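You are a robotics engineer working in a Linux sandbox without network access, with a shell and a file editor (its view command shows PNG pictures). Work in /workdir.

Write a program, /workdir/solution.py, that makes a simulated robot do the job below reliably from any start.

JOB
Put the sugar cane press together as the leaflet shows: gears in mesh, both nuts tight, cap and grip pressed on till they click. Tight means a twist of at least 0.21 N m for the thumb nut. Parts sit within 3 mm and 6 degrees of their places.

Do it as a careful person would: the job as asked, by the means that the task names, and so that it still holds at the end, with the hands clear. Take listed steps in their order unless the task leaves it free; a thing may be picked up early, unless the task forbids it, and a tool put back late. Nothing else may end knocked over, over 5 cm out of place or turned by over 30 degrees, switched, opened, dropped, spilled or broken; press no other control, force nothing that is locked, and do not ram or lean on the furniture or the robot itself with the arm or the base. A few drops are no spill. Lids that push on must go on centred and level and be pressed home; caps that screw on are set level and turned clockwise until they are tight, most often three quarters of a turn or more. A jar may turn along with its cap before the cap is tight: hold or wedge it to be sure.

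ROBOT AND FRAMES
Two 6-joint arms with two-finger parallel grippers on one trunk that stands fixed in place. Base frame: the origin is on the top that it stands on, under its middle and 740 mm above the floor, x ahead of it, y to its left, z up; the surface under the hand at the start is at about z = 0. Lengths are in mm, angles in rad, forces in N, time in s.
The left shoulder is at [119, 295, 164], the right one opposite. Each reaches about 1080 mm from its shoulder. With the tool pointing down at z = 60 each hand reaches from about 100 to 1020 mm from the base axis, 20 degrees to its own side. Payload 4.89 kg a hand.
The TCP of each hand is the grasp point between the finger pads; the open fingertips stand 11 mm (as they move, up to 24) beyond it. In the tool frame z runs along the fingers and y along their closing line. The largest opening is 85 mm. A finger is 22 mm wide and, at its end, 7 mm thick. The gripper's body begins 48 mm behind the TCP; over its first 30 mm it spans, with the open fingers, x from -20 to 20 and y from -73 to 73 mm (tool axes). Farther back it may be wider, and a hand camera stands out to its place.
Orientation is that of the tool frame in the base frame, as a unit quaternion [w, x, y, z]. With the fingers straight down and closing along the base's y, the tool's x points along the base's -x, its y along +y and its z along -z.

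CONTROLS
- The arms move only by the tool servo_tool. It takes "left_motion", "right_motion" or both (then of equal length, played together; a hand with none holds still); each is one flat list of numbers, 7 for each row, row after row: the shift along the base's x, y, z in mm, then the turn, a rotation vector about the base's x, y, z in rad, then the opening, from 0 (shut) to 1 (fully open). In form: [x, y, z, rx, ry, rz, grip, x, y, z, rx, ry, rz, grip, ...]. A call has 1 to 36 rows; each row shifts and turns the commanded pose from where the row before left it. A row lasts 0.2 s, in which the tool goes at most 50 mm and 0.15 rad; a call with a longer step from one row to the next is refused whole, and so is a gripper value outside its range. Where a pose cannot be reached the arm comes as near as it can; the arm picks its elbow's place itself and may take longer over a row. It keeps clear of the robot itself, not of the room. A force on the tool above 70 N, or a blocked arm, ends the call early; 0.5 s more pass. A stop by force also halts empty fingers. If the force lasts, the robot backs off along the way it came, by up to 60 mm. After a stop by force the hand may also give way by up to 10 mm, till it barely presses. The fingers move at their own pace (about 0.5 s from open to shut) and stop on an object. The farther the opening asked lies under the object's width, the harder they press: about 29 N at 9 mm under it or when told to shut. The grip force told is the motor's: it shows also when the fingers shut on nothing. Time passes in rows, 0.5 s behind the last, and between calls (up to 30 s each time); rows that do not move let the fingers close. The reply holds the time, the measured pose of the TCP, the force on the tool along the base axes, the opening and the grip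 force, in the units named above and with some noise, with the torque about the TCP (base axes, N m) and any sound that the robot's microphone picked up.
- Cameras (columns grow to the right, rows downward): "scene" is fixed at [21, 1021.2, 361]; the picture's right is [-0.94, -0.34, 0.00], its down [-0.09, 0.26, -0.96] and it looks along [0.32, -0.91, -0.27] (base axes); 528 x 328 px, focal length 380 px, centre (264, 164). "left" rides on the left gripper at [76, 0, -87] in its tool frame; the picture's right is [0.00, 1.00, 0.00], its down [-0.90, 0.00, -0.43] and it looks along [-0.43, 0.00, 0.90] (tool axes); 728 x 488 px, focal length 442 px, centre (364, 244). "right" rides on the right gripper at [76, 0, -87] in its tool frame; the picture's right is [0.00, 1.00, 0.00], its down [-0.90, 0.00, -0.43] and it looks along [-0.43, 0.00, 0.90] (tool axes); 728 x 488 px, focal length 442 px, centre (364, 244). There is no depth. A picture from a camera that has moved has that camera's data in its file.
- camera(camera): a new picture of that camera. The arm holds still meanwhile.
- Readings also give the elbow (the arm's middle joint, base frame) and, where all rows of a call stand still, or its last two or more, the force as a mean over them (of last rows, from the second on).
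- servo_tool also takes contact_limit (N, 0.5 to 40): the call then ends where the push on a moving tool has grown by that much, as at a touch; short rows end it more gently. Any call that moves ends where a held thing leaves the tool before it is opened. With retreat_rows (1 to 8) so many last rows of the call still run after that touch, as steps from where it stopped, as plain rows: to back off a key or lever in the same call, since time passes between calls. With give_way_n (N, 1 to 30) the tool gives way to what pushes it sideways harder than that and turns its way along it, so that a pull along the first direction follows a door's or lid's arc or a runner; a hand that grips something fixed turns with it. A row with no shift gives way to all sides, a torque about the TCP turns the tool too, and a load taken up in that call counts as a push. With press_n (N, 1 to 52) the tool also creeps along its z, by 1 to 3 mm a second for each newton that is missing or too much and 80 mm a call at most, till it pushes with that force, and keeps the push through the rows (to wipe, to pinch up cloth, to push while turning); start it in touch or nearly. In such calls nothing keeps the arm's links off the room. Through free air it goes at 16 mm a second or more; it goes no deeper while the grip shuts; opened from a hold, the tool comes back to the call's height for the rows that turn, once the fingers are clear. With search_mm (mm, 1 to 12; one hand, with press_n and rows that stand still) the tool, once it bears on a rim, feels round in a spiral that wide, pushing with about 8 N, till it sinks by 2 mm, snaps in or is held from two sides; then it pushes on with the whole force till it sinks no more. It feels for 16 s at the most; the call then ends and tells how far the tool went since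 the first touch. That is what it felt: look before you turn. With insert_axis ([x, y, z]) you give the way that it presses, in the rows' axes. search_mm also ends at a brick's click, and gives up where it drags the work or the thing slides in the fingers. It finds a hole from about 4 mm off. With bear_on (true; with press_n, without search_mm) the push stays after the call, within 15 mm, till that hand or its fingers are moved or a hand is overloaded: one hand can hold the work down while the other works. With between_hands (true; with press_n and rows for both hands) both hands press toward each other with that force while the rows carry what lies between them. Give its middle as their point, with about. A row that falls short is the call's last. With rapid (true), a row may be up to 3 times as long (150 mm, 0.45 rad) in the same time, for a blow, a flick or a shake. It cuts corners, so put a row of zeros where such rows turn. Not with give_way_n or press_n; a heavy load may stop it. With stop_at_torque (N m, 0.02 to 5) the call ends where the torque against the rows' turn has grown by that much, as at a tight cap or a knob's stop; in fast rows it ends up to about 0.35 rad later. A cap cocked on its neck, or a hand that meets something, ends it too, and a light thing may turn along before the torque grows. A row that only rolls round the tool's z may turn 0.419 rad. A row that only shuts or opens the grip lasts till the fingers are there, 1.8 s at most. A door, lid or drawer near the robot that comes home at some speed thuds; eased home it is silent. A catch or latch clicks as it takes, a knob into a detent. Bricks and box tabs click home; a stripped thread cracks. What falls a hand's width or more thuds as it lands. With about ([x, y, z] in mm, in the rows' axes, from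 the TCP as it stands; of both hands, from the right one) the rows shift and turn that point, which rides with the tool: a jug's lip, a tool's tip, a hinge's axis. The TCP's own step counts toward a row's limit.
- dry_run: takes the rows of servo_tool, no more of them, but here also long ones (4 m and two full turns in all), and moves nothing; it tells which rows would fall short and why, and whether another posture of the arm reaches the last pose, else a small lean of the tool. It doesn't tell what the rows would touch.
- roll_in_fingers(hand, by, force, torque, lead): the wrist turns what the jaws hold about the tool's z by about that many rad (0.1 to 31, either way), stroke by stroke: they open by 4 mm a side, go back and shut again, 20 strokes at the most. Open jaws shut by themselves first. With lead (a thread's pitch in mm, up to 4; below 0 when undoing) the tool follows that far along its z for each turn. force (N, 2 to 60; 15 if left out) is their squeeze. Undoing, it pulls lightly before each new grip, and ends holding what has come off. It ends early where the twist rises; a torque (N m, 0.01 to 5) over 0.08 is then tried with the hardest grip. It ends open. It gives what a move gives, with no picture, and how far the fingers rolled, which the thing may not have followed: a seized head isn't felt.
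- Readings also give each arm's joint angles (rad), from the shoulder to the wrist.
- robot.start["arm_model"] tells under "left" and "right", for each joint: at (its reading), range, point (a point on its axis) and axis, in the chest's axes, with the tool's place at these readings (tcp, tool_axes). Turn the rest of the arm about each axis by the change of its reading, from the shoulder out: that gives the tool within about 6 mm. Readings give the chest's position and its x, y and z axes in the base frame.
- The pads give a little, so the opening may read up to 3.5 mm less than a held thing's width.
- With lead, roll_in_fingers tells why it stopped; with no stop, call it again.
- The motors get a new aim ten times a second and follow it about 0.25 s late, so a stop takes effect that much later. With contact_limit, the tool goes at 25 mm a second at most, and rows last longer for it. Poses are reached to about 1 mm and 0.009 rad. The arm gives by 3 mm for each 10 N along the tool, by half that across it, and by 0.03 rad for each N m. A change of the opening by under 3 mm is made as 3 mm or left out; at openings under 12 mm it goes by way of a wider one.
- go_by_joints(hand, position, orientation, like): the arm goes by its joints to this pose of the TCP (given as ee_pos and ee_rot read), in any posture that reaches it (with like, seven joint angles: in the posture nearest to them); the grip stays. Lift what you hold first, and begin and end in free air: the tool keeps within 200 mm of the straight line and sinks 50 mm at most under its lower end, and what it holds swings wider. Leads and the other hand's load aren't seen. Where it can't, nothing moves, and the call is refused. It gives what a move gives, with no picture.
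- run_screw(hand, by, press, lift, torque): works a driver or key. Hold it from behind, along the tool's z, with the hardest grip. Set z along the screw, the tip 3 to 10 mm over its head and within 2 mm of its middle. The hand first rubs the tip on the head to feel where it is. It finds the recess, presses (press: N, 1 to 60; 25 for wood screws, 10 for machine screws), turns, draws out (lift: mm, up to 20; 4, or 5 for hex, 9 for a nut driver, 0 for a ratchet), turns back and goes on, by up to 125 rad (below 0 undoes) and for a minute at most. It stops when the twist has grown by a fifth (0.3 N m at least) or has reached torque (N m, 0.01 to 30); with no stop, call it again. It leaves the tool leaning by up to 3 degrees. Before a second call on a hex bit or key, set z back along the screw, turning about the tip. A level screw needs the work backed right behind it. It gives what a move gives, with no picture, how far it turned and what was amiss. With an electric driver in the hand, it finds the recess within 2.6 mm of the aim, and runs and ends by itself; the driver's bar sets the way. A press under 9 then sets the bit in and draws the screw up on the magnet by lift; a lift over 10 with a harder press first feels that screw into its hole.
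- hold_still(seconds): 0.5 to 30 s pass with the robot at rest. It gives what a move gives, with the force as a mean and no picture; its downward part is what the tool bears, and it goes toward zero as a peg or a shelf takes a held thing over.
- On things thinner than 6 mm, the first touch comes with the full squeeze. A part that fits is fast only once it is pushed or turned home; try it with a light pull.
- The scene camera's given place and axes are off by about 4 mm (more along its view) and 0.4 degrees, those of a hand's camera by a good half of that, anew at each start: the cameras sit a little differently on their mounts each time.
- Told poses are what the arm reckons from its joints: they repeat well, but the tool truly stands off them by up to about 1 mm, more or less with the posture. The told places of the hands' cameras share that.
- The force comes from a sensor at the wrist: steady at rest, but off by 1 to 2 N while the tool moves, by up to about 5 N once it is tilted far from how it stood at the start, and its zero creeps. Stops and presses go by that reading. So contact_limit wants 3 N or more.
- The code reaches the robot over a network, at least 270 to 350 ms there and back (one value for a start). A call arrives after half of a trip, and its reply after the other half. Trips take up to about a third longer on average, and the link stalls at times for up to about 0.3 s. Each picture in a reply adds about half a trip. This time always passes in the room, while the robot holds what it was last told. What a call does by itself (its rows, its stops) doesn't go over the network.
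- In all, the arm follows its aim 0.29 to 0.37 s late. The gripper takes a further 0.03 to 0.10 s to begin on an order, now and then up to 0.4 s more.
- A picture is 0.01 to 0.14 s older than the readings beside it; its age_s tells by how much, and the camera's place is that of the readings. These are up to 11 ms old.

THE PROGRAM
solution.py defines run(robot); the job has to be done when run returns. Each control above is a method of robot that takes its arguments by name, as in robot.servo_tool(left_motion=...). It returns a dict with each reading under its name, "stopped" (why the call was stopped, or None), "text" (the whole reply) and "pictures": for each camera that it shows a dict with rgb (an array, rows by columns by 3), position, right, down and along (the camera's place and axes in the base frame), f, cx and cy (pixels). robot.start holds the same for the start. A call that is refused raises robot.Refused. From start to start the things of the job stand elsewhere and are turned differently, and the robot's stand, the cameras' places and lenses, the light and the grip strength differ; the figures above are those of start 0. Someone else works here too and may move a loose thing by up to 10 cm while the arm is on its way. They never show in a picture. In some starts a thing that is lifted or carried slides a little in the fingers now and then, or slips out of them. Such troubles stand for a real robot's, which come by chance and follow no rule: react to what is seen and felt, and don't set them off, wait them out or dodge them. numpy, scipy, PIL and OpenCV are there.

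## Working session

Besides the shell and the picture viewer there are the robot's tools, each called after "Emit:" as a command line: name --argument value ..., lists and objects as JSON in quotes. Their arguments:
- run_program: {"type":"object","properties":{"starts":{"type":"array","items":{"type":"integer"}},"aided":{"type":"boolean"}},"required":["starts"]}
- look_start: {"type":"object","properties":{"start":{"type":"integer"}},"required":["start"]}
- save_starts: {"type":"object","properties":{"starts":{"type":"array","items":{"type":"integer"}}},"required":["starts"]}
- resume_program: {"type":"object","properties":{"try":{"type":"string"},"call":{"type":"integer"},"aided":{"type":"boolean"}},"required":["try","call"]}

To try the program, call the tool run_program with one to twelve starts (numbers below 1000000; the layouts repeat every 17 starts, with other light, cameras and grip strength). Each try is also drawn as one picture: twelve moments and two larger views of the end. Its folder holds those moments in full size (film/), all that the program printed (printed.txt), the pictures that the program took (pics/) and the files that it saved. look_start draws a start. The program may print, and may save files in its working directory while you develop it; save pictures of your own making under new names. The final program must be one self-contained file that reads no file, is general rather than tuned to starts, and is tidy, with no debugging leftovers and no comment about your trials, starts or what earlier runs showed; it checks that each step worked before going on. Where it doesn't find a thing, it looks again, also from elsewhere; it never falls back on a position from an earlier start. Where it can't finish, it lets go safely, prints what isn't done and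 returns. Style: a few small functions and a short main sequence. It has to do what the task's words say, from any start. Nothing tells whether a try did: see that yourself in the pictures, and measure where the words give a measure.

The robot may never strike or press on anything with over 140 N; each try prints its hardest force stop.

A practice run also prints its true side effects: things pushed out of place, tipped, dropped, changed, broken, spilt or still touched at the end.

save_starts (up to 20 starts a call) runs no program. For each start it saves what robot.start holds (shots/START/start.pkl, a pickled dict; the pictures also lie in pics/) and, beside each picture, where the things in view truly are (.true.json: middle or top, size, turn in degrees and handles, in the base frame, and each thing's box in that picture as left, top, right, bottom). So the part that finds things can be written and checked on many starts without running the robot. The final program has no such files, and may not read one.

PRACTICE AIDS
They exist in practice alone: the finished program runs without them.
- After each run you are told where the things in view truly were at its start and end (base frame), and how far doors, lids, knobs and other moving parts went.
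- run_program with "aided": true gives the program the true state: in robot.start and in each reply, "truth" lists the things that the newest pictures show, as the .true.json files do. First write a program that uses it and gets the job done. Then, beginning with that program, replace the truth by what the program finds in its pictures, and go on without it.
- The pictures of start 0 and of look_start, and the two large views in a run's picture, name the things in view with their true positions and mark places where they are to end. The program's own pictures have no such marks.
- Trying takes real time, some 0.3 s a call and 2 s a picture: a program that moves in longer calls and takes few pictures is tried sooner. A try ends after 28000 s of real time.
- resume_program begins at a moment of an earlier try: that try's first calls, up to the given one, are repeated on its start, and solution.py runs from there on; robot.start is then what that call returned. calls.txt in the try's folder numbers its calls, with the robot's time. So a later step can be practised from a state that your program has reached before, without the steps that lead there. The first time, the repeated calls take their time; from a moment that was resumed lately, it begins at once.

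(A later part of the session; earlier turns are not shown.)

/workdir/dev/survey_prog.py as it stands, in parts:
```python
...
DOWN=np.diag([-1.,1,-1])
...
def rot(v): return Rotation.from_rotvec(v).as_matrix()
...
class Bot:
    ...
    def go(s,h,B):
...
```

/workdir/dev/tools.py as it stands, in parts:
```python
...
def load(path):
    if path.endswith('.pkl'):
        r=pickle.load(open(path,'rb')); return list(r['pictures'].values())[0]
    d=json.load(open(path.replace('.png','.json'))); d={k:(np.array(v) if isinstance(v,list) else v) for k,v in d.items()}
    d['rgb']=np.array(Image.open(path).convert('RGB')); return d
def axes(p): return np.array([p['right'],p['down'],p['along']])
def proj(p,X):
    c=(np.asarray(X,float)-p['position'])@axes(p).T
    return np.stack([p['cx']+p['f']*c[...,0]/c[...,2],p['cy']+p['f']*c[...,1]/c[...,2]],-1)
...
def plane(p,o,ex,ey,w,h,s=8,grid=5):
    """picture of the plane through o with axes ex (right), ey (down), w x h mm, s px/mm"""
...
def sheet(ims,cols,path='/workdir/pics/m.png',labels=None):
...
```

View /workdir/pics/m.png

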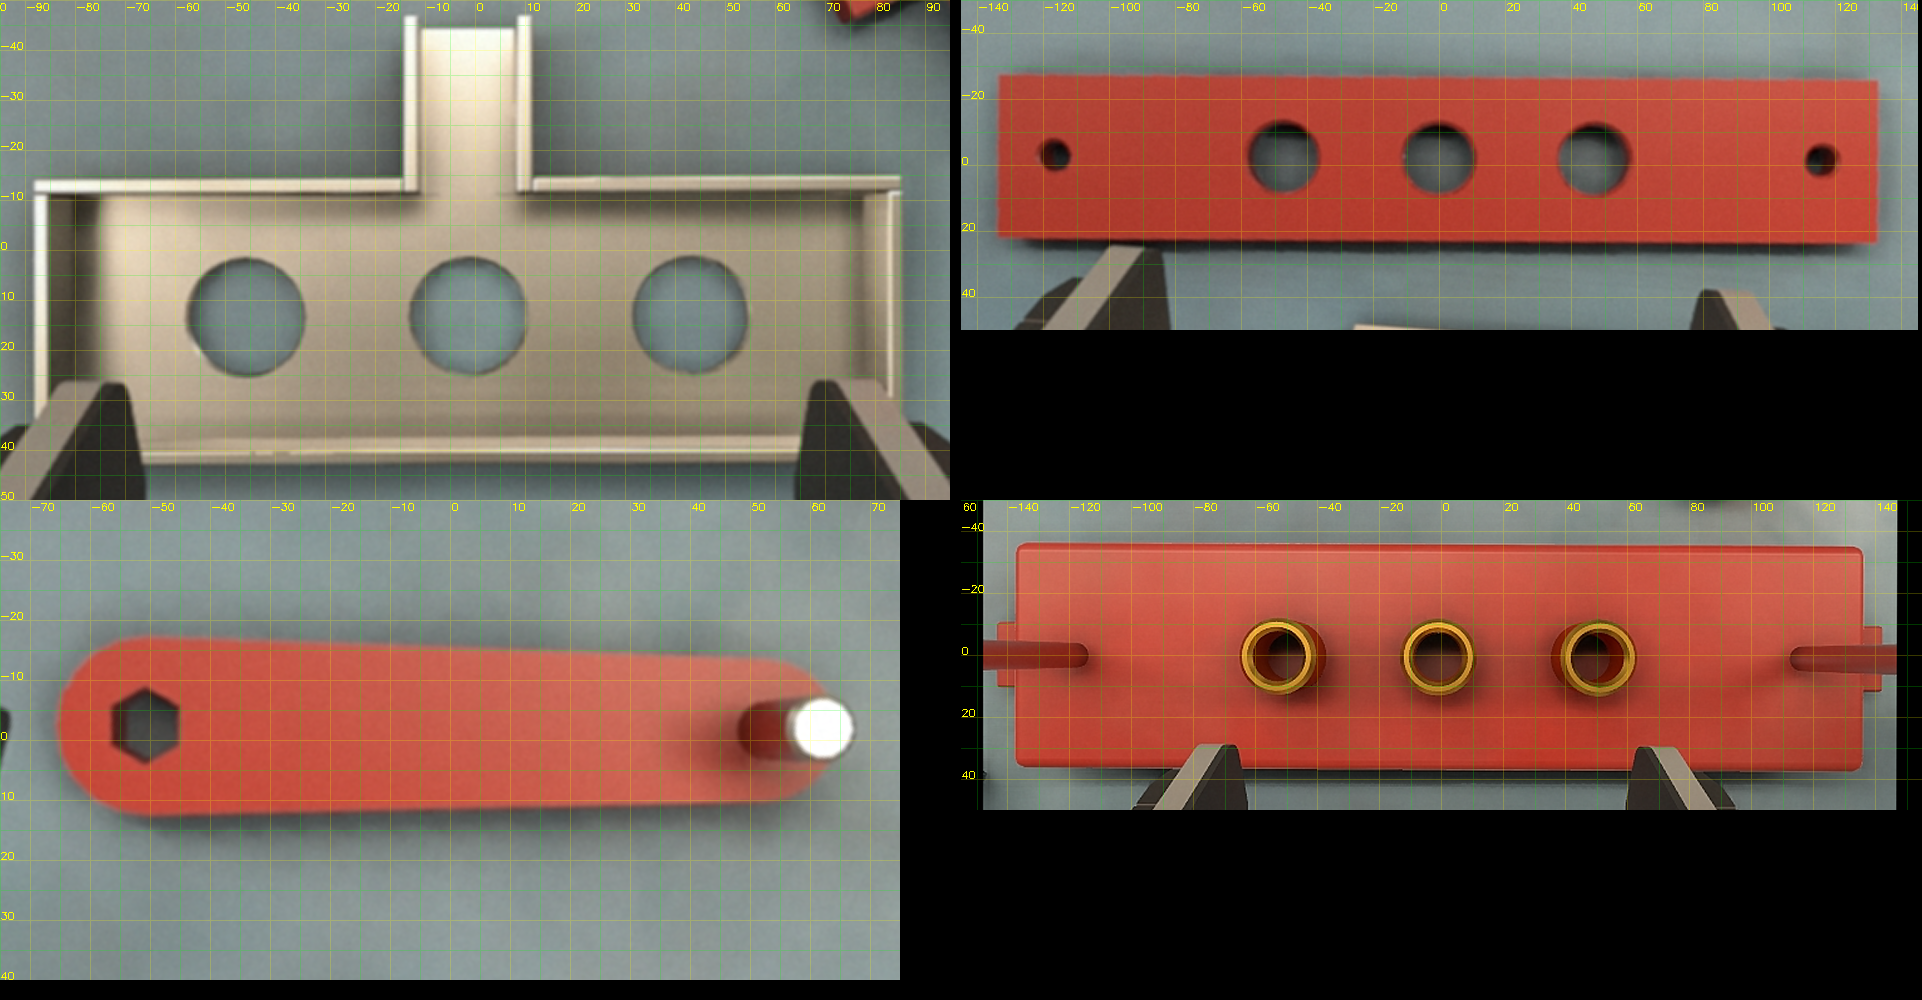

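```bash
mkdir -p /workdir/src; cd /workdir; cat > src/a_geometry.py <<'EOF'
"""Assemble the sugar cane press in the order of its leaflet.

Lengths are in mm and angles in rad; a pose is a 4 x 4 matrix in the robot's base frame.
"""
from dataclasses import dataclass, field

import cv2
import numpy as np
from scipy.optimize import least_squares
from scipy.spatial import cKDTree
from scipy.spatial.transform import Rotation

X, Y, Z = np.eye(3)
PI = np.pi


class Trouble(Exception):
    """A step did not work; it may be tried again."""


# ---------------------------------------------------------------- geometry

def unit(v):
    return v / np.linalg.norm(v, axis=-1, keepdims=True)


def pose(position=(0, 0, 0), turn=(0, 0, 0)):
    T = np.eye(4)
    T[:3, :3] = turn if np.ndim(turn) == 2 else Rotation.from_rotvec(turn).as_matrix()
    T[:3, 3] = position
    return T


def at(x=0.0, y=0.0, z=0.0, yaw=0.0):
    return pose((x, y, z), yaw * Z)


def inverse(T):
    return pose(-T[:3, 3] @ T[:3, :3], T[:3, :3].T)


def apply(T, points):
    return np.asarray(points, float) @ T[:3, :3].T + T[:3, 3]


def yaw_of(T, axis=0):
    return np.arctan2(T[1, axis], T[0, axis])


def wrap(angle, period=2 * PI):
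    return (angle + period / 2) % period - period / 2


def turn_between(A, B):
    return Rotation.from_matrix(B[:3, :3] @ A[:3, :3].T).as_rotvec()


def gap(A, B):
    return np.linalg.norm(A[:3, 3] - B[:3, 3])


def polar(radius, angle):
    return np.c_[radius * np.cos(angle), radius * np.sin(angle)]


def circle(r, x=0.0, y=0.0):
    return polar(r, np.linspace(0, 2 * PI, 16 + 4 * int(r), endpoint=False)) + (x, y)


def hexagon(across_flats):
    return polar(across_flats / np.sqrt(3), PI / 6 + np.arange(6) * PI / 3)


def box(x0, x1, y0, y1):
    return np.array([(x0, y0), (x1, y0), (x1, y1), (x0, y1)], float)


class Prism:
    """A star-shaped, counter-clockwise outline drawn out from z0 to z1; a bore if it is hollow."""

    def __init__(self, outline, z0, z1, hollow=False):
        self.z0, self.z1, self.hollow = z0, z1, hollow
        sides = np.roll(outline, -1, 0) - outline
        counts = np.ceil(np.linalg.norm(sides, axis=1) / 2).astype(int)
        self.rim = np.vstack([a + np.outer(np.arange(n) + 0.5, d / n) for a, d, n in zip(outline, sides, counts)])
        self.along = np.repeat(unit(sides), counts, axis=0)
        self.outward = self.along[:, ::-1] * ((-1, 1) if hollow else (1, -1))
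        self.corners, self.normals = outline, unit(sides)[:, ::-1] * (1, -1)
        self.middle = outline.mean(0)
        self.radius = np.linalg.norm(outline - self.middle, axis=1).max()
        self.bearings = np.arctan2(*(outline - self.middle).T[::-1])

    def holds(self, points):
        flat = points[:, :2] - self.middle
        near = (points[:, 2] > self.z0) & (points[:, 2] < self.z1) & (np.abs(flat).max(1) < self.radius)
        order = np.argsort(self.bearings)
        side = order[np.searchsorted(self.bearings[order], np.arctan2(*flat[near].T[::-1])) - 1]
        near[near] = ((points[near, :2] - self.corners[side]) * self.normals[side]).sum(1) < 0
        return near

    def outline_from(self, eye):
        """Points and directions of the upright edges that bound it as seen from eye."""
        facing = ((eye[:2] - self.corners) * self.normals).sum(1) > 0
        heights = np.arange(self.z0 + 1, self.z1 - 0.5, 2.0)
        corners = [] if self.hollow else self.corners[facing != np.roll(facing, 1)]
        points = np.array([(*c, z) for c in corners for z in heights]).reshape(-1, 3)
        return points, np.tile(Z, (len(points), 1))


def bore(outline, z0, z1):
    return Prism(outline, z0, z1, hollow=True)


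class Shape:
    """The solid model of a kind of part, standing on z = 0 as it does in the press."""

    def __init__(self, colour, period, *prisms):
        self.colour, self.period, self.prisms = colour, period, prisms
        self.height = max(p.z1 for p in prisms)
        points, along = [], []
        for p in prisms:
            for z, up in ((p.z0, -0.3), (p.z1, 0.3)):
                probes = [self.holds(np.c_[p.rim + side * p.outward, np.full(len(p.rim), z + rise)])
                          for side, rise in ((-0.3, -up), (-0.3, up), (0.3, -up))]
                sharp = probes[0] & ~probes[1] & ~probes[2]
                points.append(np.c_[p.rim, np.full(len(p.rim), z)][sharp])
                along.append(np.c_[p.along, np.zeros(len(p.rim))][sharp])
        self.rims, self.along = np.vstack(points), np.vstack(along)
        skin = np.vstack([np.c_[p.rim, np.full(len(p.rim), z)] for p in prisms if not p.hollow
                          for z in np.linspace(p.z0, p.z1, 2 + int(p.z1 - p.z0) // 5)])
        self.skin = skin[np.unique(np.round(skin / 4), axis=0, return_index=True)[1]]
        self.low, self.high = skin.min(0), skin.max(0)
        self.middle = (self.low + self.high) / 2

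    def holds(self, points):
        solid = np.zeros(len(points), bool)
        for p in self.prisms:
            solid = solid & ~p.holds(points) if p.hollow else solid | p.holds(points)
        return solid

    def hides(self, points, eye):
        """Which of the points it hides from eye, all in its own frame."""
        steps = np.r_[0.8, 1.5, 2.5, np.arange(4, 240, 3.0)]
        rays = (points[:, None] + steps[:, None] * unit(eye - points)[:, None]).reshape(-1, 3)
        near = ((rays > self.low) & (rays < self.high)).all(1)
        near[near] = self.holds(rays[near])
        return near.reshape(len(points), len(steps)).any(1)

    def edges_from(self, eye):
        """Points and directions of the edges that can be seen from eye."""
        upright = [p.outline_from(eye) for p in self.prisms]
        points = np.vstack([self.rims] + [u[0] for u in upright])
        along = np.vstack([self.along] + [u[1] for u in upright])
        aside = unit(np.cross(along, eye - points))
        seen = ~self.hides(points + 0.3 * aside, eye) | ~self.hides(points - 0.3 * aside, eye)
        return points[seen], along[seen]
EOF
cat > src/b_parts.py <<'EOF'


# ---------------------------------------------------------------- the parts

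AXES = (-48.0, 0.0, 48.0)       # roller axes along the base
RODS = (-118.0, 118.0)          # tie rods along the base
THROW = 103.0                   # from the crank's hub to its pin


def gear_outline():
    radii, flanks = np.array([19, 23.3, 27.3, 27.3, 23.3, 19]), np.array([-2.9, -2.4, -1, 1, 2.4, 2.9])
    return polar(np.tile(radii, 12), (np.arange(12)[:, None] * PI / 6 + flanks / radii).ravel())


def roller(hex_top, *more):
    return Shape("steel", PI / 3, Prism(circle(7), 0, 12), Prism(circle(23), 12, 83), Prism(circle(22), 83, 84),
                 Prism(circle(7), 84, 100), Prism(hexagon(10), 100, hex_top - 1),
                 Prism(hexagon(8.2), hex_top - 1, hex_top), *more)


SHAPES = {
    "base": Shape("red", PI, Prism(box(-135, 135, -36, 36), 0, 30),
                  *[Prism(circle(11), 30, 46) for x in ()],
                  *[Prism(circle(11, x), 30, 45) for x in AXES], *[bore(circle(7.5, x), 30, 45) for x in AXES],
                  *[Prism(circle(4, x), 30, 145) for x in RODS]),
    "pan": Shape("steel", 2 * PI, Prism(box(-88, 88, -29.5, 29.5), 0, 15), Prism(box(-13, 13, -61.5, -27), 0, 11),
                 bore(box(-85.5, 85.5, -27, 27), 2.5, 15), bore(box(-10.5, 10.5, -61.5, -26), 2.5, 15),
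                 *[bore(circle(12.7, x), 0, 2.5) for x in AXES]),
    "side roller": roller(116),
    "drive roller": roller(125, Prism(circle(4), 125, 133), Prism(circle(3.2), 133, 134)),
    "spacer": Shape("steel", 0, Prism(circle(10), 0, 89), bore(circle(5.6), 0, 89)),
    "plate": Shape("red", PI, Prism(box(-135, 135, -25, 25), 0, 10),
                   *[bore(circle(11, x), 0, 10) for x in AXES], *[bore(circle(4.8, x), 0, 10) for x in RODS]),
    "bushing": Shape("brass", 0, Prism(circle(10.5), 0, 10), Prism(circle(14.5), 10, 14), bore(circle(7.7), 0, 14)),
    "washer": Shape("steel", 0, Prism(circle(12), 0, 2), bore(circle(4.7), 0, 2)),
    "nut": Shape("black", 0, Prism(circle(13.8), 0, 13), Prism(circle(13.1), 13, 14), bore(circle(4.3), 0, 14)),
    "gear": Shape("black", PI / 3, Prism(gear_outline(), 0, 14), bore(hexagon(11.3), 0, 14)),
    "crank": Shape("red", 2 * PI, Prism(np.vstack([polar(15, np.linspace(1.54, 2 * PI - 1.54, 20)),
                                                   polar(12, np.linspace(-1.54, 1.54, 16)) + (THROW, 0)]), 0, 10),
                   Prism(circle(5, THROW), 10, 40), bore(hexagon(11.3), 0, 10)),
    "cap": Shape("black", 0, Prism(circle(10.3), 0, 13), Prism(circle(7.5), 13, 16), bore(circle(4.3), 0, 10)),
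    "grip": Shape("wood", 0, Prism(circle(12.5), 0, 59), Prism(circle(9.5), 59, 62), bore(circle(5.4), 0, 31)),
    "holder": Shape("wood", PI, Prism(box(-110, 110, -32, 32), 0, 20), *[bore(circle(8, x), 4, 20) for x in (-75, 0, 75)]),
    "rack": Shape("wood", PI, Prism(box(-110, 110, -28, 28), 0, 8)),
}
EOF
cat > dev/measure.py <<'EOF'
import sys; sys.path.insert(0,'/workdir/dev')
from tools import *
exec(open('/workdir/src/a_geometry.py').read()); exec(open('/workdir/src/b_parts.py').read())
class V:
    def __init__(s,p,name=''):
        s.p=p; s.name=name; s.told=pose(p['position'],Rotation.from_matrix(axes(p).T).as_matrix()); s.f=p['f']; s.c=np.array([p['cx'],p['cy']])-.5
        s.img=cv2.GaussianBlur(np.log(p['rgb'].astype(np.float32)+25),(0,0),.7)
    def proj(s,P,fix=np.eye(4),k=0,df=0):
        q=apply(inverse(s.told@fix),P); u=q[:,:2]/q[:,2:]
        return s.c+s.f*(1+df)*u*(1+k*(u**2).sum(1,keepdims=True))
    def edges(s,uv,n,reach):
        o=np.arange(-reach-1,reach+1.01,.5); m=(uv[:,None]+o[:,None]*n[:,None]).astype(np.float32)
        pr=cv2.remap(s.img,m[...,0],m[...,1],cv2.INTER_CUBIC,borderMode=cv2.BORDER_REPLICATE)
        g=np.linalg.norm(pr[:,2:]-pr[:,:-2],axis=2); o=o[1:-1]
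        pk=(g[:,1:-1]>=g[:,2:])&(g[:,1:-1]>g[:,:-2])
        sc=pk*g[:,1:-1]*np.exp(-.5*(o[1:-1]/reach)**2); i=sc.argmax(1)+1; r=np.arange(len(uv))
        a,b,c=g[r,i-1],g[r,i],g[r,i+1]
        off=o[i]+.25*(a-c)/np.minimum(a-2*b+c,-1e-6)
        return uv+np.clip(off,-reach-1,reach+1)[:,None]*n,np.clip((b-.02)/.1,0,1)*pk.any(1)
def bundle(make,x0,sig,views,fix=np.zeros(8),fsig=np.zeros(8),reaches=(7,4,2.5,1.5,1.5),show=None):
    """make(x)-> list of (shape,T). prisms must keep their point counts, so points are matched by index"""
    x0=np.array(x0,float); n=len(x0); sig=np.r_[sig,fsig]; free=sig>0; full=np.r_[x0,fix]; start=full.copy()
    def cam(f): return dict(fix=pose(f[n:n+3],f[n+3:n+6]),k=f[n+6],df=f[n+7])
    for reach in reaches:
        things=make(full[:n]); J=[]
        pert=[make(full[:n]+1e-3*np.eye(n)[j]) if free[j] else None for j in range(n)]
        obs=[]
        for v in views:
            eye=(v.told@cam(full)['fix'])[:3,3]
            for i,(sh,T) in enumerate(things):
                e=apply(inverse(T),eye); P,A=sh.edges_from(e); W=apply(T,P)
                q=apply(inverse(v.told),W); uv=v.proj(W,**cam(full))
                ok=(q[:,2]>60)&(uv>5).all(1)&(uv[:,0]<722)&(uv[:,1]<482)&~((uv[:,1]>295)&(np.abs(uv[:,0]-364)>140))
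                if ok.sum()<8: continue
                P,A,W,uv=P[ok],A[ok],W[ok],uv[ok]
                for j,(s2,T2) in enumerate(things):
                    if j!=i:
                        ok=~s2.hides(apply(inverse(T2),W),apply(inverse(T2),eye)); P,A,W,uv=P[ok],A[ok],W[ok],uv[ok]
                if len(P)<8: continue
                nn=unit(v.proj(W+.1*A@T[:3,:3].T,**cam(full))-uv)[:,::-1]*(1,-1)
                tgt,w=v.edges(uv,nn,reach)
                D=np.zeros((len(P),3,n))
                for j in range(n):
                    if pert[j] is not None:
                        s2,T2=pert[j][i]
                        P2=P
                        if s2 is not sh:
                            Q=s2.edges_from(e)[0]; d,ix=cKDTree(Q).query(P); P2=np.where(d[:,None]<.01,Q[ix],P)
                        D[:,:,j]=(apply(T2,P2)-W)/1e-3
                obs.append((v,W,D,nn,tgt,w))
        base=full.copy()
        def res(y,prior=True):
            f=base.copy(); f[free]=y
            r=[w*((v.proj(W+D@(f[:n]-base[:n]),**cam(f))-t)*nn).sum(1) for v,W,D,nn,t,w in obs]
            return np.concatenate(r+([(f-start)[free]/sig[free]*.3] if prior else []))
        s=least_squares(res,full[free],loss='cauchy',f_scale=max(.3,reach/5),x_scale=sig[free]); full[free]=s.x
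    r=res(s.x,False); print('n',len(r),'med|r|',np.round(np.median(np.abs(r[r!=0])),3))
    if show:
        ims=[]
        for v in views:
            o=[x for x in obs if x[0] is v]
            if not o: continue
            uv=np.vstack([v.proj(x[1],**cam(full)) for x in o]); lo=np.maximum(uv.min(0)-12,0).astype(int); hi=(uv.max(0)+12).astype(int)
            crop=v.p['rgb'][lo[1]:hi[1],lo[0]:hi[0]]; k=min(show/max(crop.shape[:2]),6)
            im=cv2.resize(crop,None,fx=k,fy=k,interpolation=cv2.INTER_CUBIC)
            for u in uv: cv2.circle(im,tuple(np.round(((u-lo+.5)*k-.5)*16).astype(int)),14,(0,255,0),-1,cv2.LINE_AA,4)
            ims.append(im)
        bundle.ims=ims
    return full[:n],full[n:]
np.set_printoptions(precision=3,suppress=True,linewidth=160)
LN='gear_t gear_s nut_t nut_s drive_t drive_s1 drive_s2 side_t lying_t washer_t washer_s spacer_t spacer_s holder_t rod_t rod_s boss_t boss_s base_s bush_t bush_s'.split()
RN='pan_t pan_s pan_s2 plate_t crank_t crank_s cap_t cap_s grip_t grip_s grip_s2'.split()
VV={n:V(load(f'/workdir/runs/005_start0/{n}.pkl'),n) for n in LN+RN}
SV=pickle.load(open('/workdir/runs/009_start0/survey.pkl','rb'))
LV=[VV[n] for n in LN]+[V(s['pic']) for s in SV if s['hand']=='left']
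RV=[VV[n] for n in RN]+[V(s['pic']) for s in SV if s['hand']=='right']
EOF
cat > dev/m1.py <<'EOF'
exec(open('/workdir/dev/measure.py').read())
import time; t=time.time()
S=SHAPES; d=np.radians
def mk(x): return [(S['gear'],at(*x[0:2],x[14],x[2])),(S['gear'],at(*x[3:5],x[14],x[5])),(S['bushing'],at(*x[6:8],x[14])),(S['bushing'],at(*x[8:10],x[14])),(S['nut'],at(*x[10:12],x[14])),(S['nut'],at(*x[12:14],x[14]))]
x,f=bundle(mk,[226,527,0,242,143,d(91),305,155,470,68,276,456,562,192,0],[3,3,.1]*2+[3]*8+[2],LV,fsig=[3,3,3,.01,.01,.01,0,0])
print(x,f,time.time()-t)
x,f2=bundle(mk,x,[3,3,.1]*2+[3]*8+[2],LV,fix=f,fsig=[3,3,3,.01,.01,.01,.1,.02],reaches=(2,1.5))
print(x,f2*1000)
def mk(x): return [(S['plate'],at(*x[0:2],x[7],x[2])),(S['bushing'],at(*x[3:5],x[7])),(S['bushing'],at(*x[5:7],x[7])),(S['gear'],at(*x[8:10],x[7],x[10]))]
x,g=bundle(mk,[564,-138,d(-86),113,-160,470,68,0,242,143,d(91)],[3,3,.1,3,3,3,3,2,3,3,.1],RV,fsig=[3,3,3,.01,.01,.01,0,0])
print(x,g)
pickle.dump((f,g),open('/workdir/dev/fix0.pkl','wb'))
EOF
python3 dev/m1.py
```

```text
n 12409 med|r| 0.359
[226.047 526.133  -0.004 242.187 142.98    1.593 304.793 154.55  469.228  67.207 275.668 455.508 561.037 190.927   0.045] [ 1.034 -1.084 -1.064 -0.001 -0.002 -0.005  0.     0.   ] 13.840596437454224
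n 12405 med|r| 0.358
[226.022 526.144  -0.004 242.15  142.982   1.593 304.758 154.567 469.228  67.224 275.659 455.517 561.008 190.931   0.022] [ 1052.226 -1096.827 -1158.907    -0.832    -2.274    -4.625     1.403    -0.158]
n 9068 med|r| 0.443
[ 564.365 -137.017   -1.508  113.578 -159.816  470.243   69.143   -0.563  243.007  144.336    1.596] [ 0.786  1.476 -2.756 -0.002  0.003  0.     0.     0.   ]
```

```bash
cd /workdir; cat > dev/m2.py <<'EOF'
exec(open('/workdir/dev/measure.py').read())
f,g=pickle.load(open('/workdir/dev/fix0.pkl','rb')); d=np.radians
def circle(r,x=0.,y=0.): return polar(r,np.linspace(0,2*PI,64,endpoint=False))+(x,y)
ims=[]
def run(name,mk,x0,sig,views,fix,names,show=330,keep=2,reaches=(5,3,2,1.5,1.5)):
    x,_=bundle(mk,x0,sig,[VV[v] for v in views.split()],fix=fix,show=show,reaches=reaches)
    print(name,{n:round(float(v),2) for n,v in zip(names.split(),x)}); ims.extend(bundle.ims[:keep])
def base(x):
    A=(-x[3],0,x[3]);R=(-x[4],x[4])
    return [(Shape('',0,Prism(box(-x[5],x[5],-x[6],x[6]),0,x[7]),*[Prism(circle(x[8],a),x[7],x[9]) for a in A],*[bore(circle(x[10],a),x[7],x[9]) for a in A],*[Prism(circle(x[11],a),x[7],x[12]) for a in R]),at(x[0],x[1],0,x[2]))]
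run('base',base,[380,50,d(-90),48,118,135.3,36.3,30,11,45,7.5,4,145],[3,3,.05]+[2]*10,'boss_s rod_s boss_t base_s rod_t bush_s spacer_s',f,'x y yaw pitch rod hl hw top br bz bi rr rz',keep=3)
def lying(x):
    sh=Shape('',0,Prism(circle(x[3]),0,x[4]),Prism(circle(x[5]),x[4],x[6]),Prism(circle(x[7]),x[6],x[8]),Prism(circle(5.5),x[8],116))
    return [(sh,at(x[0],x[1],23,x[2])@pose(turn=Y*PI/2)@at(z=-58))]
run('lying',lying,[638,456,0,7,12.3,23,83.7,7,100.3],[3,3,.05]+[2]*6,'lying_t washer_s drive_s2',f,'x y yaw r0 z0 R z1 r1 z2',keep=1)
def drive(x):
    sh=Shape('',0,Prism(circle(7),0,12),Prism(circle(23),12,x[3]),Prism(circle(x[4]),x[3],x[5]),Prism(hexagon(x[6]),x[5],x[7]),Prism(circle(x[8]),x[7],x[9]))
    return [(sh,at(x[0],x[1],0,x[2]))]
run('drive',drive,[436,554,d(-92),83.7,7,100.3,10,124.7,4,133.7],[3,3,.1]+[2]*7,'drive_s1 drive_s2',f,'x y yaw z1 r1 z2 af z3 r4 z4',keep=1)
def pan(x):
    a,b,h,t,r,sp,sw,sh_,fl=x[3:12]
    sh=Shape('',0,Prism(box(-a,a,-b,b),0,h),Prism(box(-sw,sw,-sp,-b+t),0,sh_),bore(box(-a+t,a-t,-b+t,b-t),fl,h),bore(box(-sw+t,sw-t,-sp,-b+t+1),fl,h),*[bore(circle(r,q),0,fl) for q in AXES])
    return [(sh,at(x[0],x[1],0,x[2]))]
run('pan',pan,[411,-212,d(-117),87.7,29.3,15,2.4,12.7,61.4,13.1,11,2.5],[3,3,.1]+[2]*9,'pan_s pan_s2 pan_t',g,'x y yaw a b h t r sp sw sh fl')
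def plate(x): return [(Shape('',0,Prism(box(-135,135,-25,25),0,10),*[bore(circle(x[3],a),0,10) for a in (-x[5],0,x[5])],*[bore(circle(x[4],a),0,10) for a in (-x[6],x[6])]),at(x[0],x[1],x[7],x[2]))]
run('plate',plate,[564,-138,d(-86),11,4.8,48,118,0],[3,3,.1]+[2]*5,'plate_t',g,'x y yaw r r2 pitch rod z',keep=0)
def crank(x):
    return [(Shape('',0,Prism(np.vstack([polar(x[3],np.linspace(1.54,2*PI-1.54,40)),polar(x[4],np.linspace(-1.54,1.54,40))+(x[5],0)]),0,x[6]),Prism(circle(x[7],x[5]),x[6],x[8]),bore(hexagon(x[9]),0,x[6])),at(x[0],x[1],0,x[2]))]
run('crank',crank,[220,-240,d(115),15,12,102.5,10,5,40,11.3],[3,3,.1]+[2]*7,'crank_t crank_s',g,'x y yaw r0 r1 throw h pr pz af',keep=1,reaches=(9,5,3,2,1.5))
def holder(x): return [(Shape('',0,Prism(box(-110,110,-32,32),0,20),*[bore(circle(x[3],a),10,20) for a in (-x[4],0,x[4])]),at(x[0],x[1],0,x[2]))]
run('holder',holder,[519,370,d(-91),8,75],[3,3,.1,2,2],'holder_t washer_s washer_t',f,'x y yaw r pitch',keep=0)
def rack(x): return [(Shape('',0,Prism(box(-x[3],x[3],-x[4],x[4]),0,8)),at(x[0],x[1],0,x[2])),(SHAPES['washer'],at(x[5],x[6],x[7])),(SHAPES['washer'],at(x[8],x[9],x[7])),(SHAPES['spacer'],at(x[10],x[11],x[12]))]
run('rack',rack,[409,349,d(-102),110.3,28.3,427,432,17,417,383,404,324,8],[3,3,.1]+[2]*10,'spacer_s washer_s washer_t spacer_t holder_t',f,'x y yaw a b wx wy wz wx2 wy2 sx sy sz',keep=1,reaches=(9,5,3,2,1.5))
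def bush(x): return [(Shape('',0,Prism(circle(x[2]),0,x[3]),Prism(circle(x[4]),x[3],14),bore(circle(x[5]),0,14)),at(x[0],x[1]))]
run('bush',bush,[305,155,10.5,10,14.5,7.7],[2]*6,'bush_s base_s',f,'x y r z R ri',keep=1)
def cap(x): return [(Shape('',0,Prism(circle(x[2]),0,x[3]),Prism(circle(x[4]),x[3],16)),at(x[0],x[1]))]
run('cap',cap,[167,-32,10.3,13,7.5],[2]*5,'cap_s cap_t',g,'x y r z r2',keep=1)
def side(x): return [(Shape('',0,Prism(circle(23),12,83),Prism(circle(x[4]),83,84),Prism(hexagon(x[2]),100,116)),at(x[0],x[1],0,x[3]))]
run('side',side,[523,553,8.3,d(20),22],[2,2,2,.1,2],'side_t',f,'x y af yaw r',keep=1)
sheet(ims,6)
EOF
python3 dev/m2.py | grep -v "^n "
```

```text
base {'x': 379.66, 'y': 49.52, 'yaw': -1.57, 'pitch': 47.92, 'rod': 117.94, 'hl': 138.07, 'hw': 35.25, 'top': 29.17, 'br': 11.45, 'bz': 44.23, 'bi': 7.48, 'rr': 3.98, 'rz': 143.62}
lying {'x': 636.64, 'y': 454.79, 'yaw': -0.01, 'r0': 5.34, 'z0': 15.59, 'R': 22.42, 'z1': 84.86, 'r1': 7.1, 'z2': 101.21}
drive {'x': 438.91, 'y': 556.22, 'yaw': -1.59, 'z1': 81.41, 'r1': 7.0, 'z2': 99.63, 'af': 11.13, 'z3': 125.28, 'r4': 3.98, 'z4': 131.81}
pan {'x': 411.43, 'y': -212.32, 'yaw': -2.04, 'a': 88.18, 'b': 29.03, 'h': 13.59, 't': 2.64, 'r': 12.85, 'sp': 62.04, 'sw': 13.16, 'sh': 11.43, 'fl': 1.1}
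plate {'x': 564.25, 'y': -137.04, 'yaw': -1.51, 'r': 10.72, 'r2': 4.46, 'pitch': 47.83, 'rod': 117.61, 'z': -0.47}
crank {'x': 220.85, 'y': -242.0, 'yaw': 2.0, 'r0': 15.38, 'r1': 12.52, 'throw': 106.06, 'h': 6.09, 'pr': 4.25, 'pz': 38.45, 'af': 11.39}
holder {'x': 519.06, 'y': 370.09, 'yaw': -1.59, 'r': 7.59, 'pitch': 74.63}
rack {'x': 409.06, 'y': 348.2, 'yaw': -1.78, 'a': 109.83, 'b': 27.7, 'wx': 427.06, 'wy': 431.68, 'wz': 16.99, 'wx2': 416.63, 'wy2': 382.71, 'sx': 404.67, 'sy': 323.88, 'sz': 7.41}
bush {'x': 304.56, 'y': 154.37, 'r': 10.01, 'z': 10.27, 'R': 14.4, 'ri': 7.2}
cap {'x': 167.78, 'y': -31.23, 'r': 9.09, 'z': 12.13, 'r2': 8.67}
side {'x': 522.61, 'y': 552.74, 'af': 8.26, 'yaw': 0.37, 'r': 21.5}
```

View /workdir/pics/m.png

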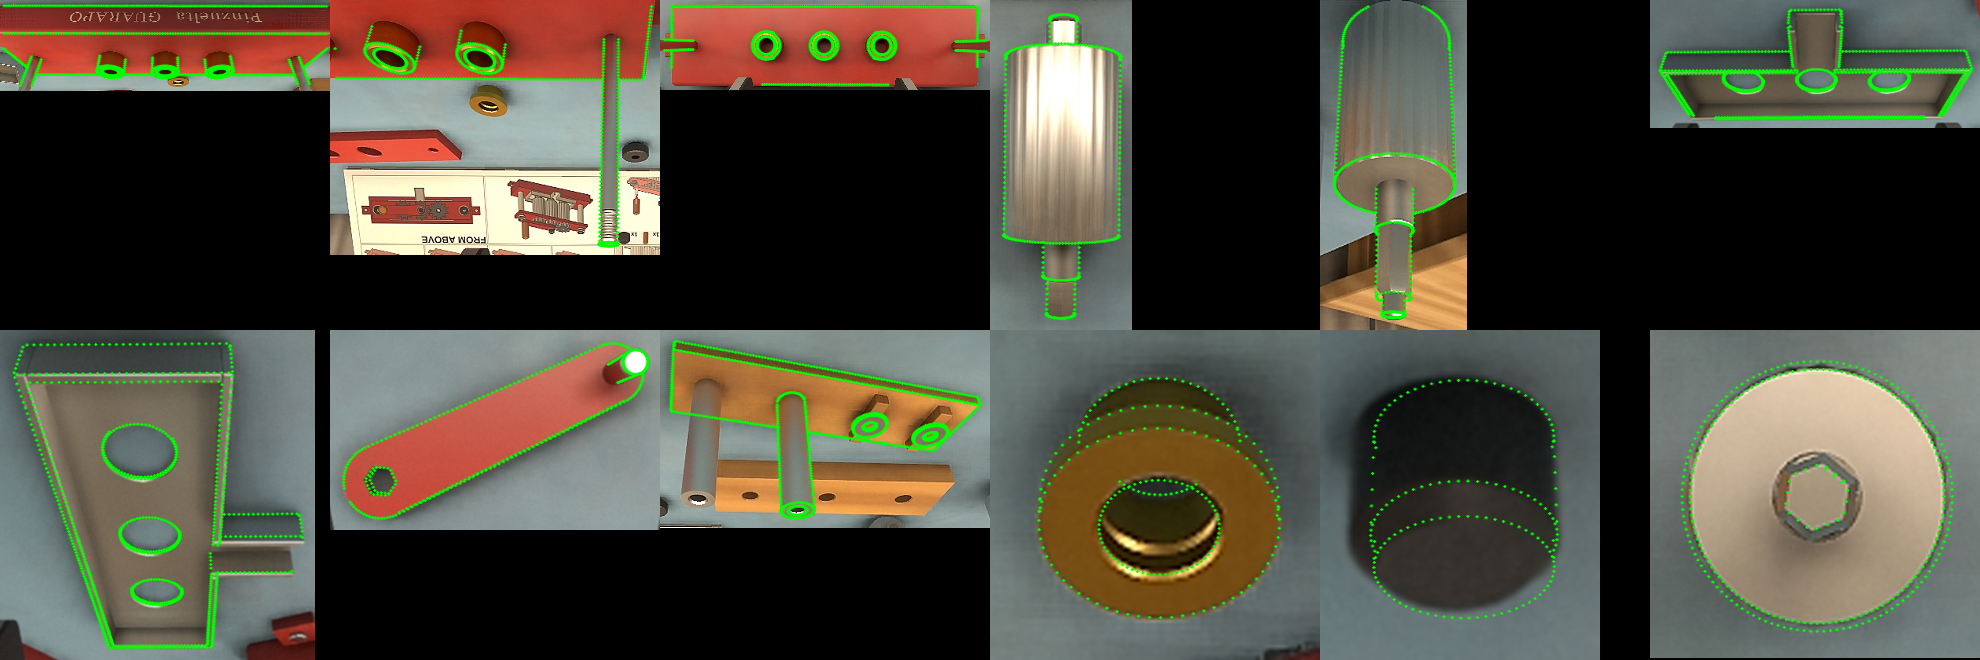

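```bash
cd /workdir
sed '/^def run/,$d' dev/survey_prog.py > solution.py; cat >> solution.py <<'EOF'
def run(robot):
    sys.stdout=open('log.txt','w')
    b=Bot(robot); cam=np.array([76,0,-87.]); out=[]
    b.go('right',pose([420,-150,300],DOWN))
    R=rot([0,0,-np.pi/2])@rot([0,-np.radians(64.6),0])@DOWN
    b.go('left',pose(np.array([420,290,400])-R@cam,R))
    for yaw,g in ((0,1),(np.pi/2,1),(np.pi/2,.33)):
        b.g['right']=g; b.go('right',pose([420,-60,300],rot([0,0,yaw])@DOWN)); b.go('right',pose([420,-60,300],rot([0,0,yaw])@DOWN))
        r=robot.camera(camera='left'); out.append(dict(tool=b.at('right'),pic=r['pictures']['left']))
    pickle.dump(out,open('hand.pkl','wb')); sys.stdout.flush()
EOF
```

```text
(no output)
```

Emit:
run_program --starts '[0]'

```text
start 0: the program ran to its end; ended at 18 s after 11 calls; force stops 0; side effects: none; picture: runs/010_start0/film.png
truly, at the start (base frame, mm): juice pan middle [397.0, -205.0, 8.0], turned -117.0 degrees; side roller middle [638.0, 456.0, 23.0], turned 90.0 degrees; drive roller middle [436.0, 554.0, 67.0], turned -92.0 degrees; side roller middle [523.0, 553.0, 58.0], turned 20.0 degrees; spacer tube middle [404.0, 324.0, 52.0], turned -102.0 degrees; washer middle [427.0, 432.0, 18.0], turned -102.0 degrees; spacer tube middle [392.0, 266.0, 52.0], turned -102.0 degrees; washer middle [417.0, 383.0, 18.0], turned -102.0 degrees; top plate middle [564.0, -138.0, 5.0], turned -86.0 degrees; bronze bushing middle [470.0, 68.0, 7.0], turned 144.0 degrees; gear wheel middle [226.0, 527.0, 7.0], turned 0.0 degrees; bronze bushing middle [305.0, 155.0, 7.0], turned 64.0 degrees; gear wheel middle [181.0, 387.0, 7.0], turned 120.0 degrees; gear wheel middle [242.0, 143.0,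 7.0], turned 91.0 degrees; thumb nut middle [276.0, 456.0, 7.0], turned -33.0 degrees; thumb nut middle [562.0, 192.0, 7.0], turned -62.0 degrees
truly, at the end (base frame, mm): juice pan middle [397.0, -205.0, 8.0], turned -117.0 degrees; side roller middle [638.0, 456.0, 23.0], turned 90.0 degrees; drive roller middle [436.0, 554.0, 67.0], turned -92.0 degrees; side roller middle [523.0, 553.0, 58.0], turned 20.0 degrees; spacer tube middle [404.0, 324.0, 52.0], turned -102.0 degrees; washer middle [427.0, 432.0, 18.0], turned -102.0 degrees; spacer tube middle [392.0, 266.0, 52.0], turned -102.0 degrees; washer middle [417.0, 383.0, 18.0], turned -102.0 degrees; top plate middle [564.0, -138.0, 5.0], turned -86.0 degrees; bronze bushing middle [470.0, 68.0, 7.0], turned 144.0 degrees; gear wheel middle [226.0, 527.0, 7.0], turned 0.0 degrees; bronze bushing middle [305.0, 155.0, 7.0], turned 64.0 degrees; gear wheel middle [181.0, 387.0, 7.0], turned 120.0 degrees; gear wheel middle [242.0, 143.0, 7.0], turned 91.0 degrees; press crank middle [199.0, -195.0, 20.0], turned 115.0 degrees; thumb nut middle [276.0, 456.0, 7.0], turned -33.0 degrees
```

```bash
cd /workdir/dev; cat ../runs/010_start0/log.txt; python3 -c "
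from tools import *
S=pickle.load(open('../runs/010_start0/hand.pkl','rb'))
sheet([plane(s['pic'],s['tool'][:3,3]+[0,0,100],[1,0,0],[0,0,-1],240,280,2.6,10) for s in S],3)
"
```

```text
right [ 420. -150.  300.] [-0.2  0.3 -0.5] None [0.342, -0.143, 0.0, 1.824, 1.684, 1.571, 0.344] 0.342
left [420. 179. 431.] [0.3 0.4 1.1] None [-0.319, -0.333, 0.0, 1.838, 0.92, 0.541, -2.229] 2.228
right [420. -60. 300.] [-0.4  0.2 -0.2] None [0.52, 0.005, 0.0, 1.686, 1.689, 1.573, 0.522] 0.521
right [420. -60. 300.] [ 0.9 -0.6  1. ] None [0.517, 0.005, 0.0, 1.684, 1.689, 1.571, 0.518] 0.517
right [420. -60. 300.] [-0.3  0.5  0. ] None [0.52, 0.005, 0.0, 1.686, 1.689, 1.569, -1.051] -1.049
right [420. -60. 300.] [-0.3  0.5 -0.1] None [0.52, 0.005, 0.0, 1.686, 1.689, 1.569, -1.049] -1.049
right [420. -60. 300.] [ 0.  -0.3 -0.5] None [0.518, 0.003, 0.0, 1.689, 1.693, 1.569, -1.051] -1.051
right [420. -60. 300.] [ 0.  -0.6  0.4] None [0.518, 0.003, 0.0, 1.686, 1.691, 1.569, -1.059] -1.061
```

View /workdir/pics/m.png

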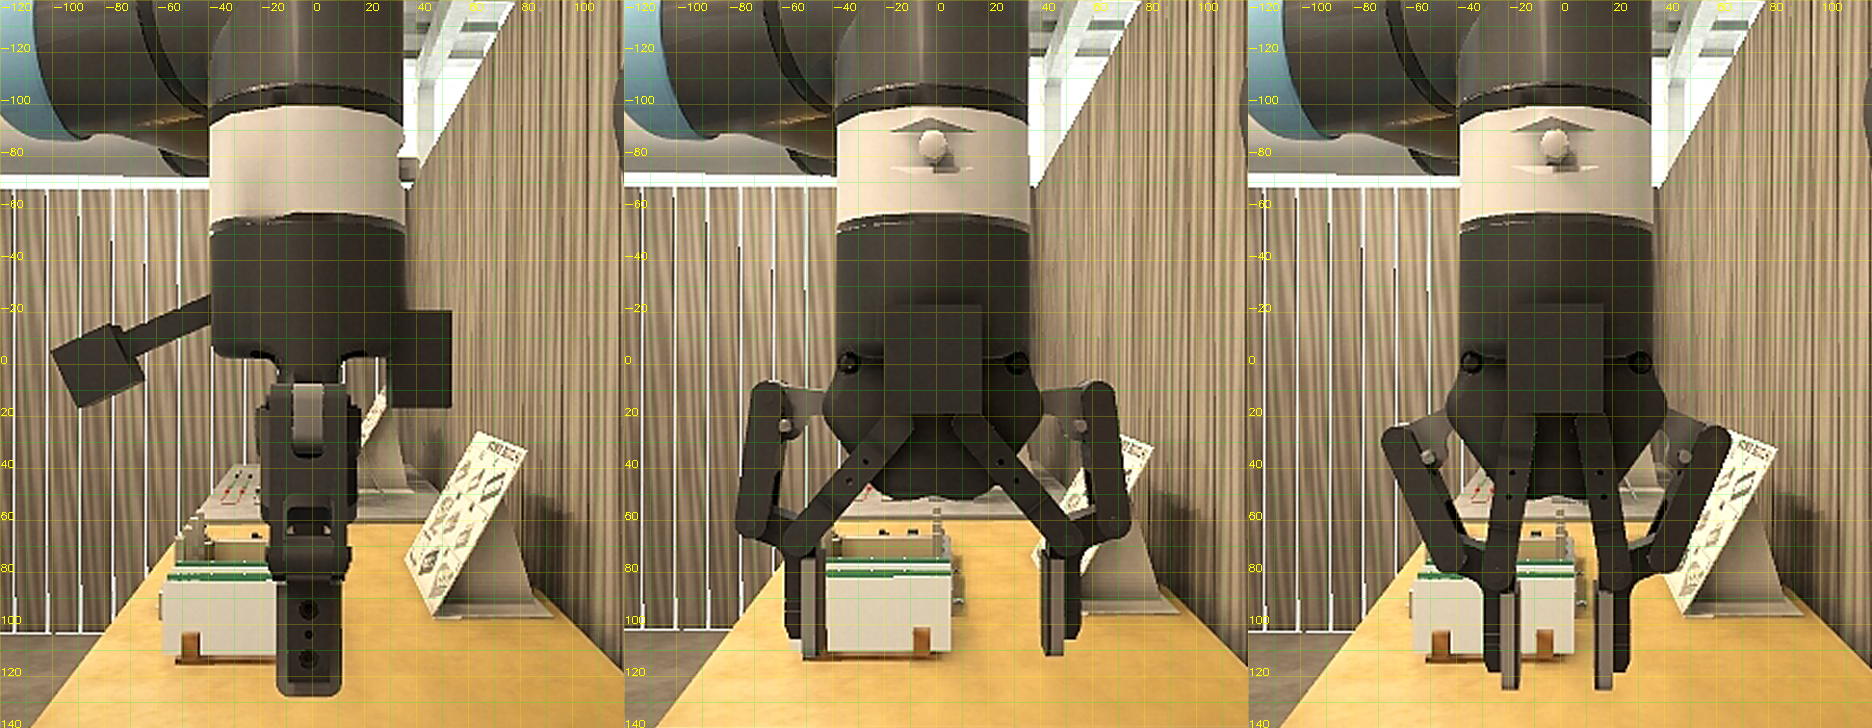

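```bash
cd /workdir
cat > dev/c1.py <<'EOF'
exec(open('/workdir/dev/measure.py').read().split('LN=')[0])
import collections
D=collections.defaultdict(list)
def feats(rgb):
    L=np.log(cv2.GaussianBlur(rgb.astype(np.float32),(0,0),.8)+8)
    F=np.dstack([L[...,0]-L[...,1],L[...,2]-L[...,1],L[...,1]])
    blue=F[...,1]-F[...,0]; m=blue>np.percentile(blue,70)
    t=np.median(F[m],0); return F-t,t
def collect(p,things):
    F,t=feats(p['rgb']); D['tablemed'].append(t)
    for th in things:
        n=th['name']; c=np.array(th['centre'],float); z=th['foot_top_z'][1]; yaw=np.radians(th['yaw'])
        ring=lambda r,z:np.c_[polar(r,np.arange(12)*PI/6)+c[:2],np.full(12,z)]
        if n=='bronze bushing': P=ring(11,14)
        elif n=='gear wheel': P=ring(13,14)
        elif n=='thumb nut': P=ring(9,14)
        elif n=='shaft cap': P=ring(3,16)
        elif 'roller' in n and n!='roller holder':
            P=ring(15,84) if th['tilt']==0 else ring(15,23); n='roller'+str(th['tilt'])
        elif n=='crank grip': P=ring(6,13)
        elif n=='top plate': P=apply(at(*c[:2],10,yaw),[(x,y,0) for x in (-90,90) for y in (-12,0,12)])
        elif n=='juice pan': P=ring(8,2)
        elif n=='washer': P=ring(8,19)
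        else: continue
        uv=proj(p,P).astype(int)
        ok=(uv>3).all(1)&(uv[:,0]<724)&(uv[:,1]<484)&~((uv[:,1]>295)&(np.abs(uv[:,0]-364)>130))
        if ok.all(): D[n].append(np.median(F[uv[:,1],uv[:,0]],0))
for s in range(17):
    for h in ('left','right'):
        collect(load(f'/workdir/shots/{s}/pics/000_{h}.png'),json.load(open(f'/workdir/shots/{s}/pics/000_{h}.true.json'))['things'])
for s in range(3):
    for v in pickle.load(open(f'/workdir/runs/009_start{s}/survey.pkl','rb')): collect(v['pic'],v['truth'])
for n,v in D.items():
    v=np.array(v); print(n.ljust(15),len(v),*[np.round(np.percentile(v[:,k],[2,15,50,85,98]),2) for k in range(3)])
ims=[]
for s in (0,1,2):
    S=pickle.load(open(f'/workdir/runs/009_start{s}/survey.pkl','rb'))
    for k in (0,9):
        F,t=feats(S[k]['pic']['rgb']); w=(F[...,0]-F[...,1])
        ims.append(cv2.resize(cv2.applyColorMap(np.clip(w*300+50,0,255).astype(np.uint8),cv2.COLORMAP_TURBO)[...,::-1],None,fx=.8,fy=.8))
sheet(ims,3)
EOF
python3 dev/c1.py
```

```text
tablemed        70 [-0.19 -0.15 -0.11 -0.09 -0.07] [-0.02 -0.01  0.02  0.05  0.06] [4.76 4.88 4.97 5.06 5.15]
roller90        8 [0.18 0.19 0.2  0.22 0.23] [-0.17 -0.16 -0.14 -0.13 -0.13] [-0.25 -0.18 -0.09 -0.04  0.04]
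roller0         52 [0.1  0.19 0.22 0.24 0.24] [-0.18 -0.17 -0.15 -0.13 -0.01] [-0.27 -0.14  0.02  0.32  0.59]
washer          34 [0.09 0.12 0.21 0.24 0.39] [-0.33 -0.17 -0.14 -0.07  0.02] [-0.19  0.04  0.2   0.52  0.69]
thumb nut       32 [0.19 0.2  0.22 0.23 0.23] [-0.12 -0.11 -0.11 -0.1  -0.09] [-0.91 -0.84 -0.72 -0.56 -0.46]
top plate       22 [1.04 1.08 1.18 1.21 1.25] [-0.28 -0.27 -0.25 -0.21 -0.2 ] [-0.94 -0.89 -0.79 -0.71 -0.63]
gear wheel      55 [0.19 0.2  0.21 0.21 0.22] [-0.12 -0.09 -0.08 -0.08 -0.07] [-0.85 -0.8  -0.5  -0.14 -0.03]
shaft cap       1 [0.23 0.23 0.23 0.23 0.23] [-0.11 -0.11 -0.11 -0.11 -0.11] [-0.6 -0.6 -0.6 -0.6 -0.6]
bronze bushing  81 [0.13 0.23 0.4  0.45 0.47] [-1.03 -0.99 -0.82 -0.36 -0.18] [-0.51 -0.37 -0.23  0.27  0.51]
juice pan       19 [0.09 0.11 0.2  0.22 0.23] [-0.16 -0.16 -0.14 -0.04  0.01] [-0.16 -0.08  0.2   0.47  0.54]
crank grip      1 [0.63 0.63 0.63 0.63 0.63] [-0.68 -0.68 -0.68 -0.68 -0.68] [-0.4 -0.4 -0.4 -0.4 -0.4]
```

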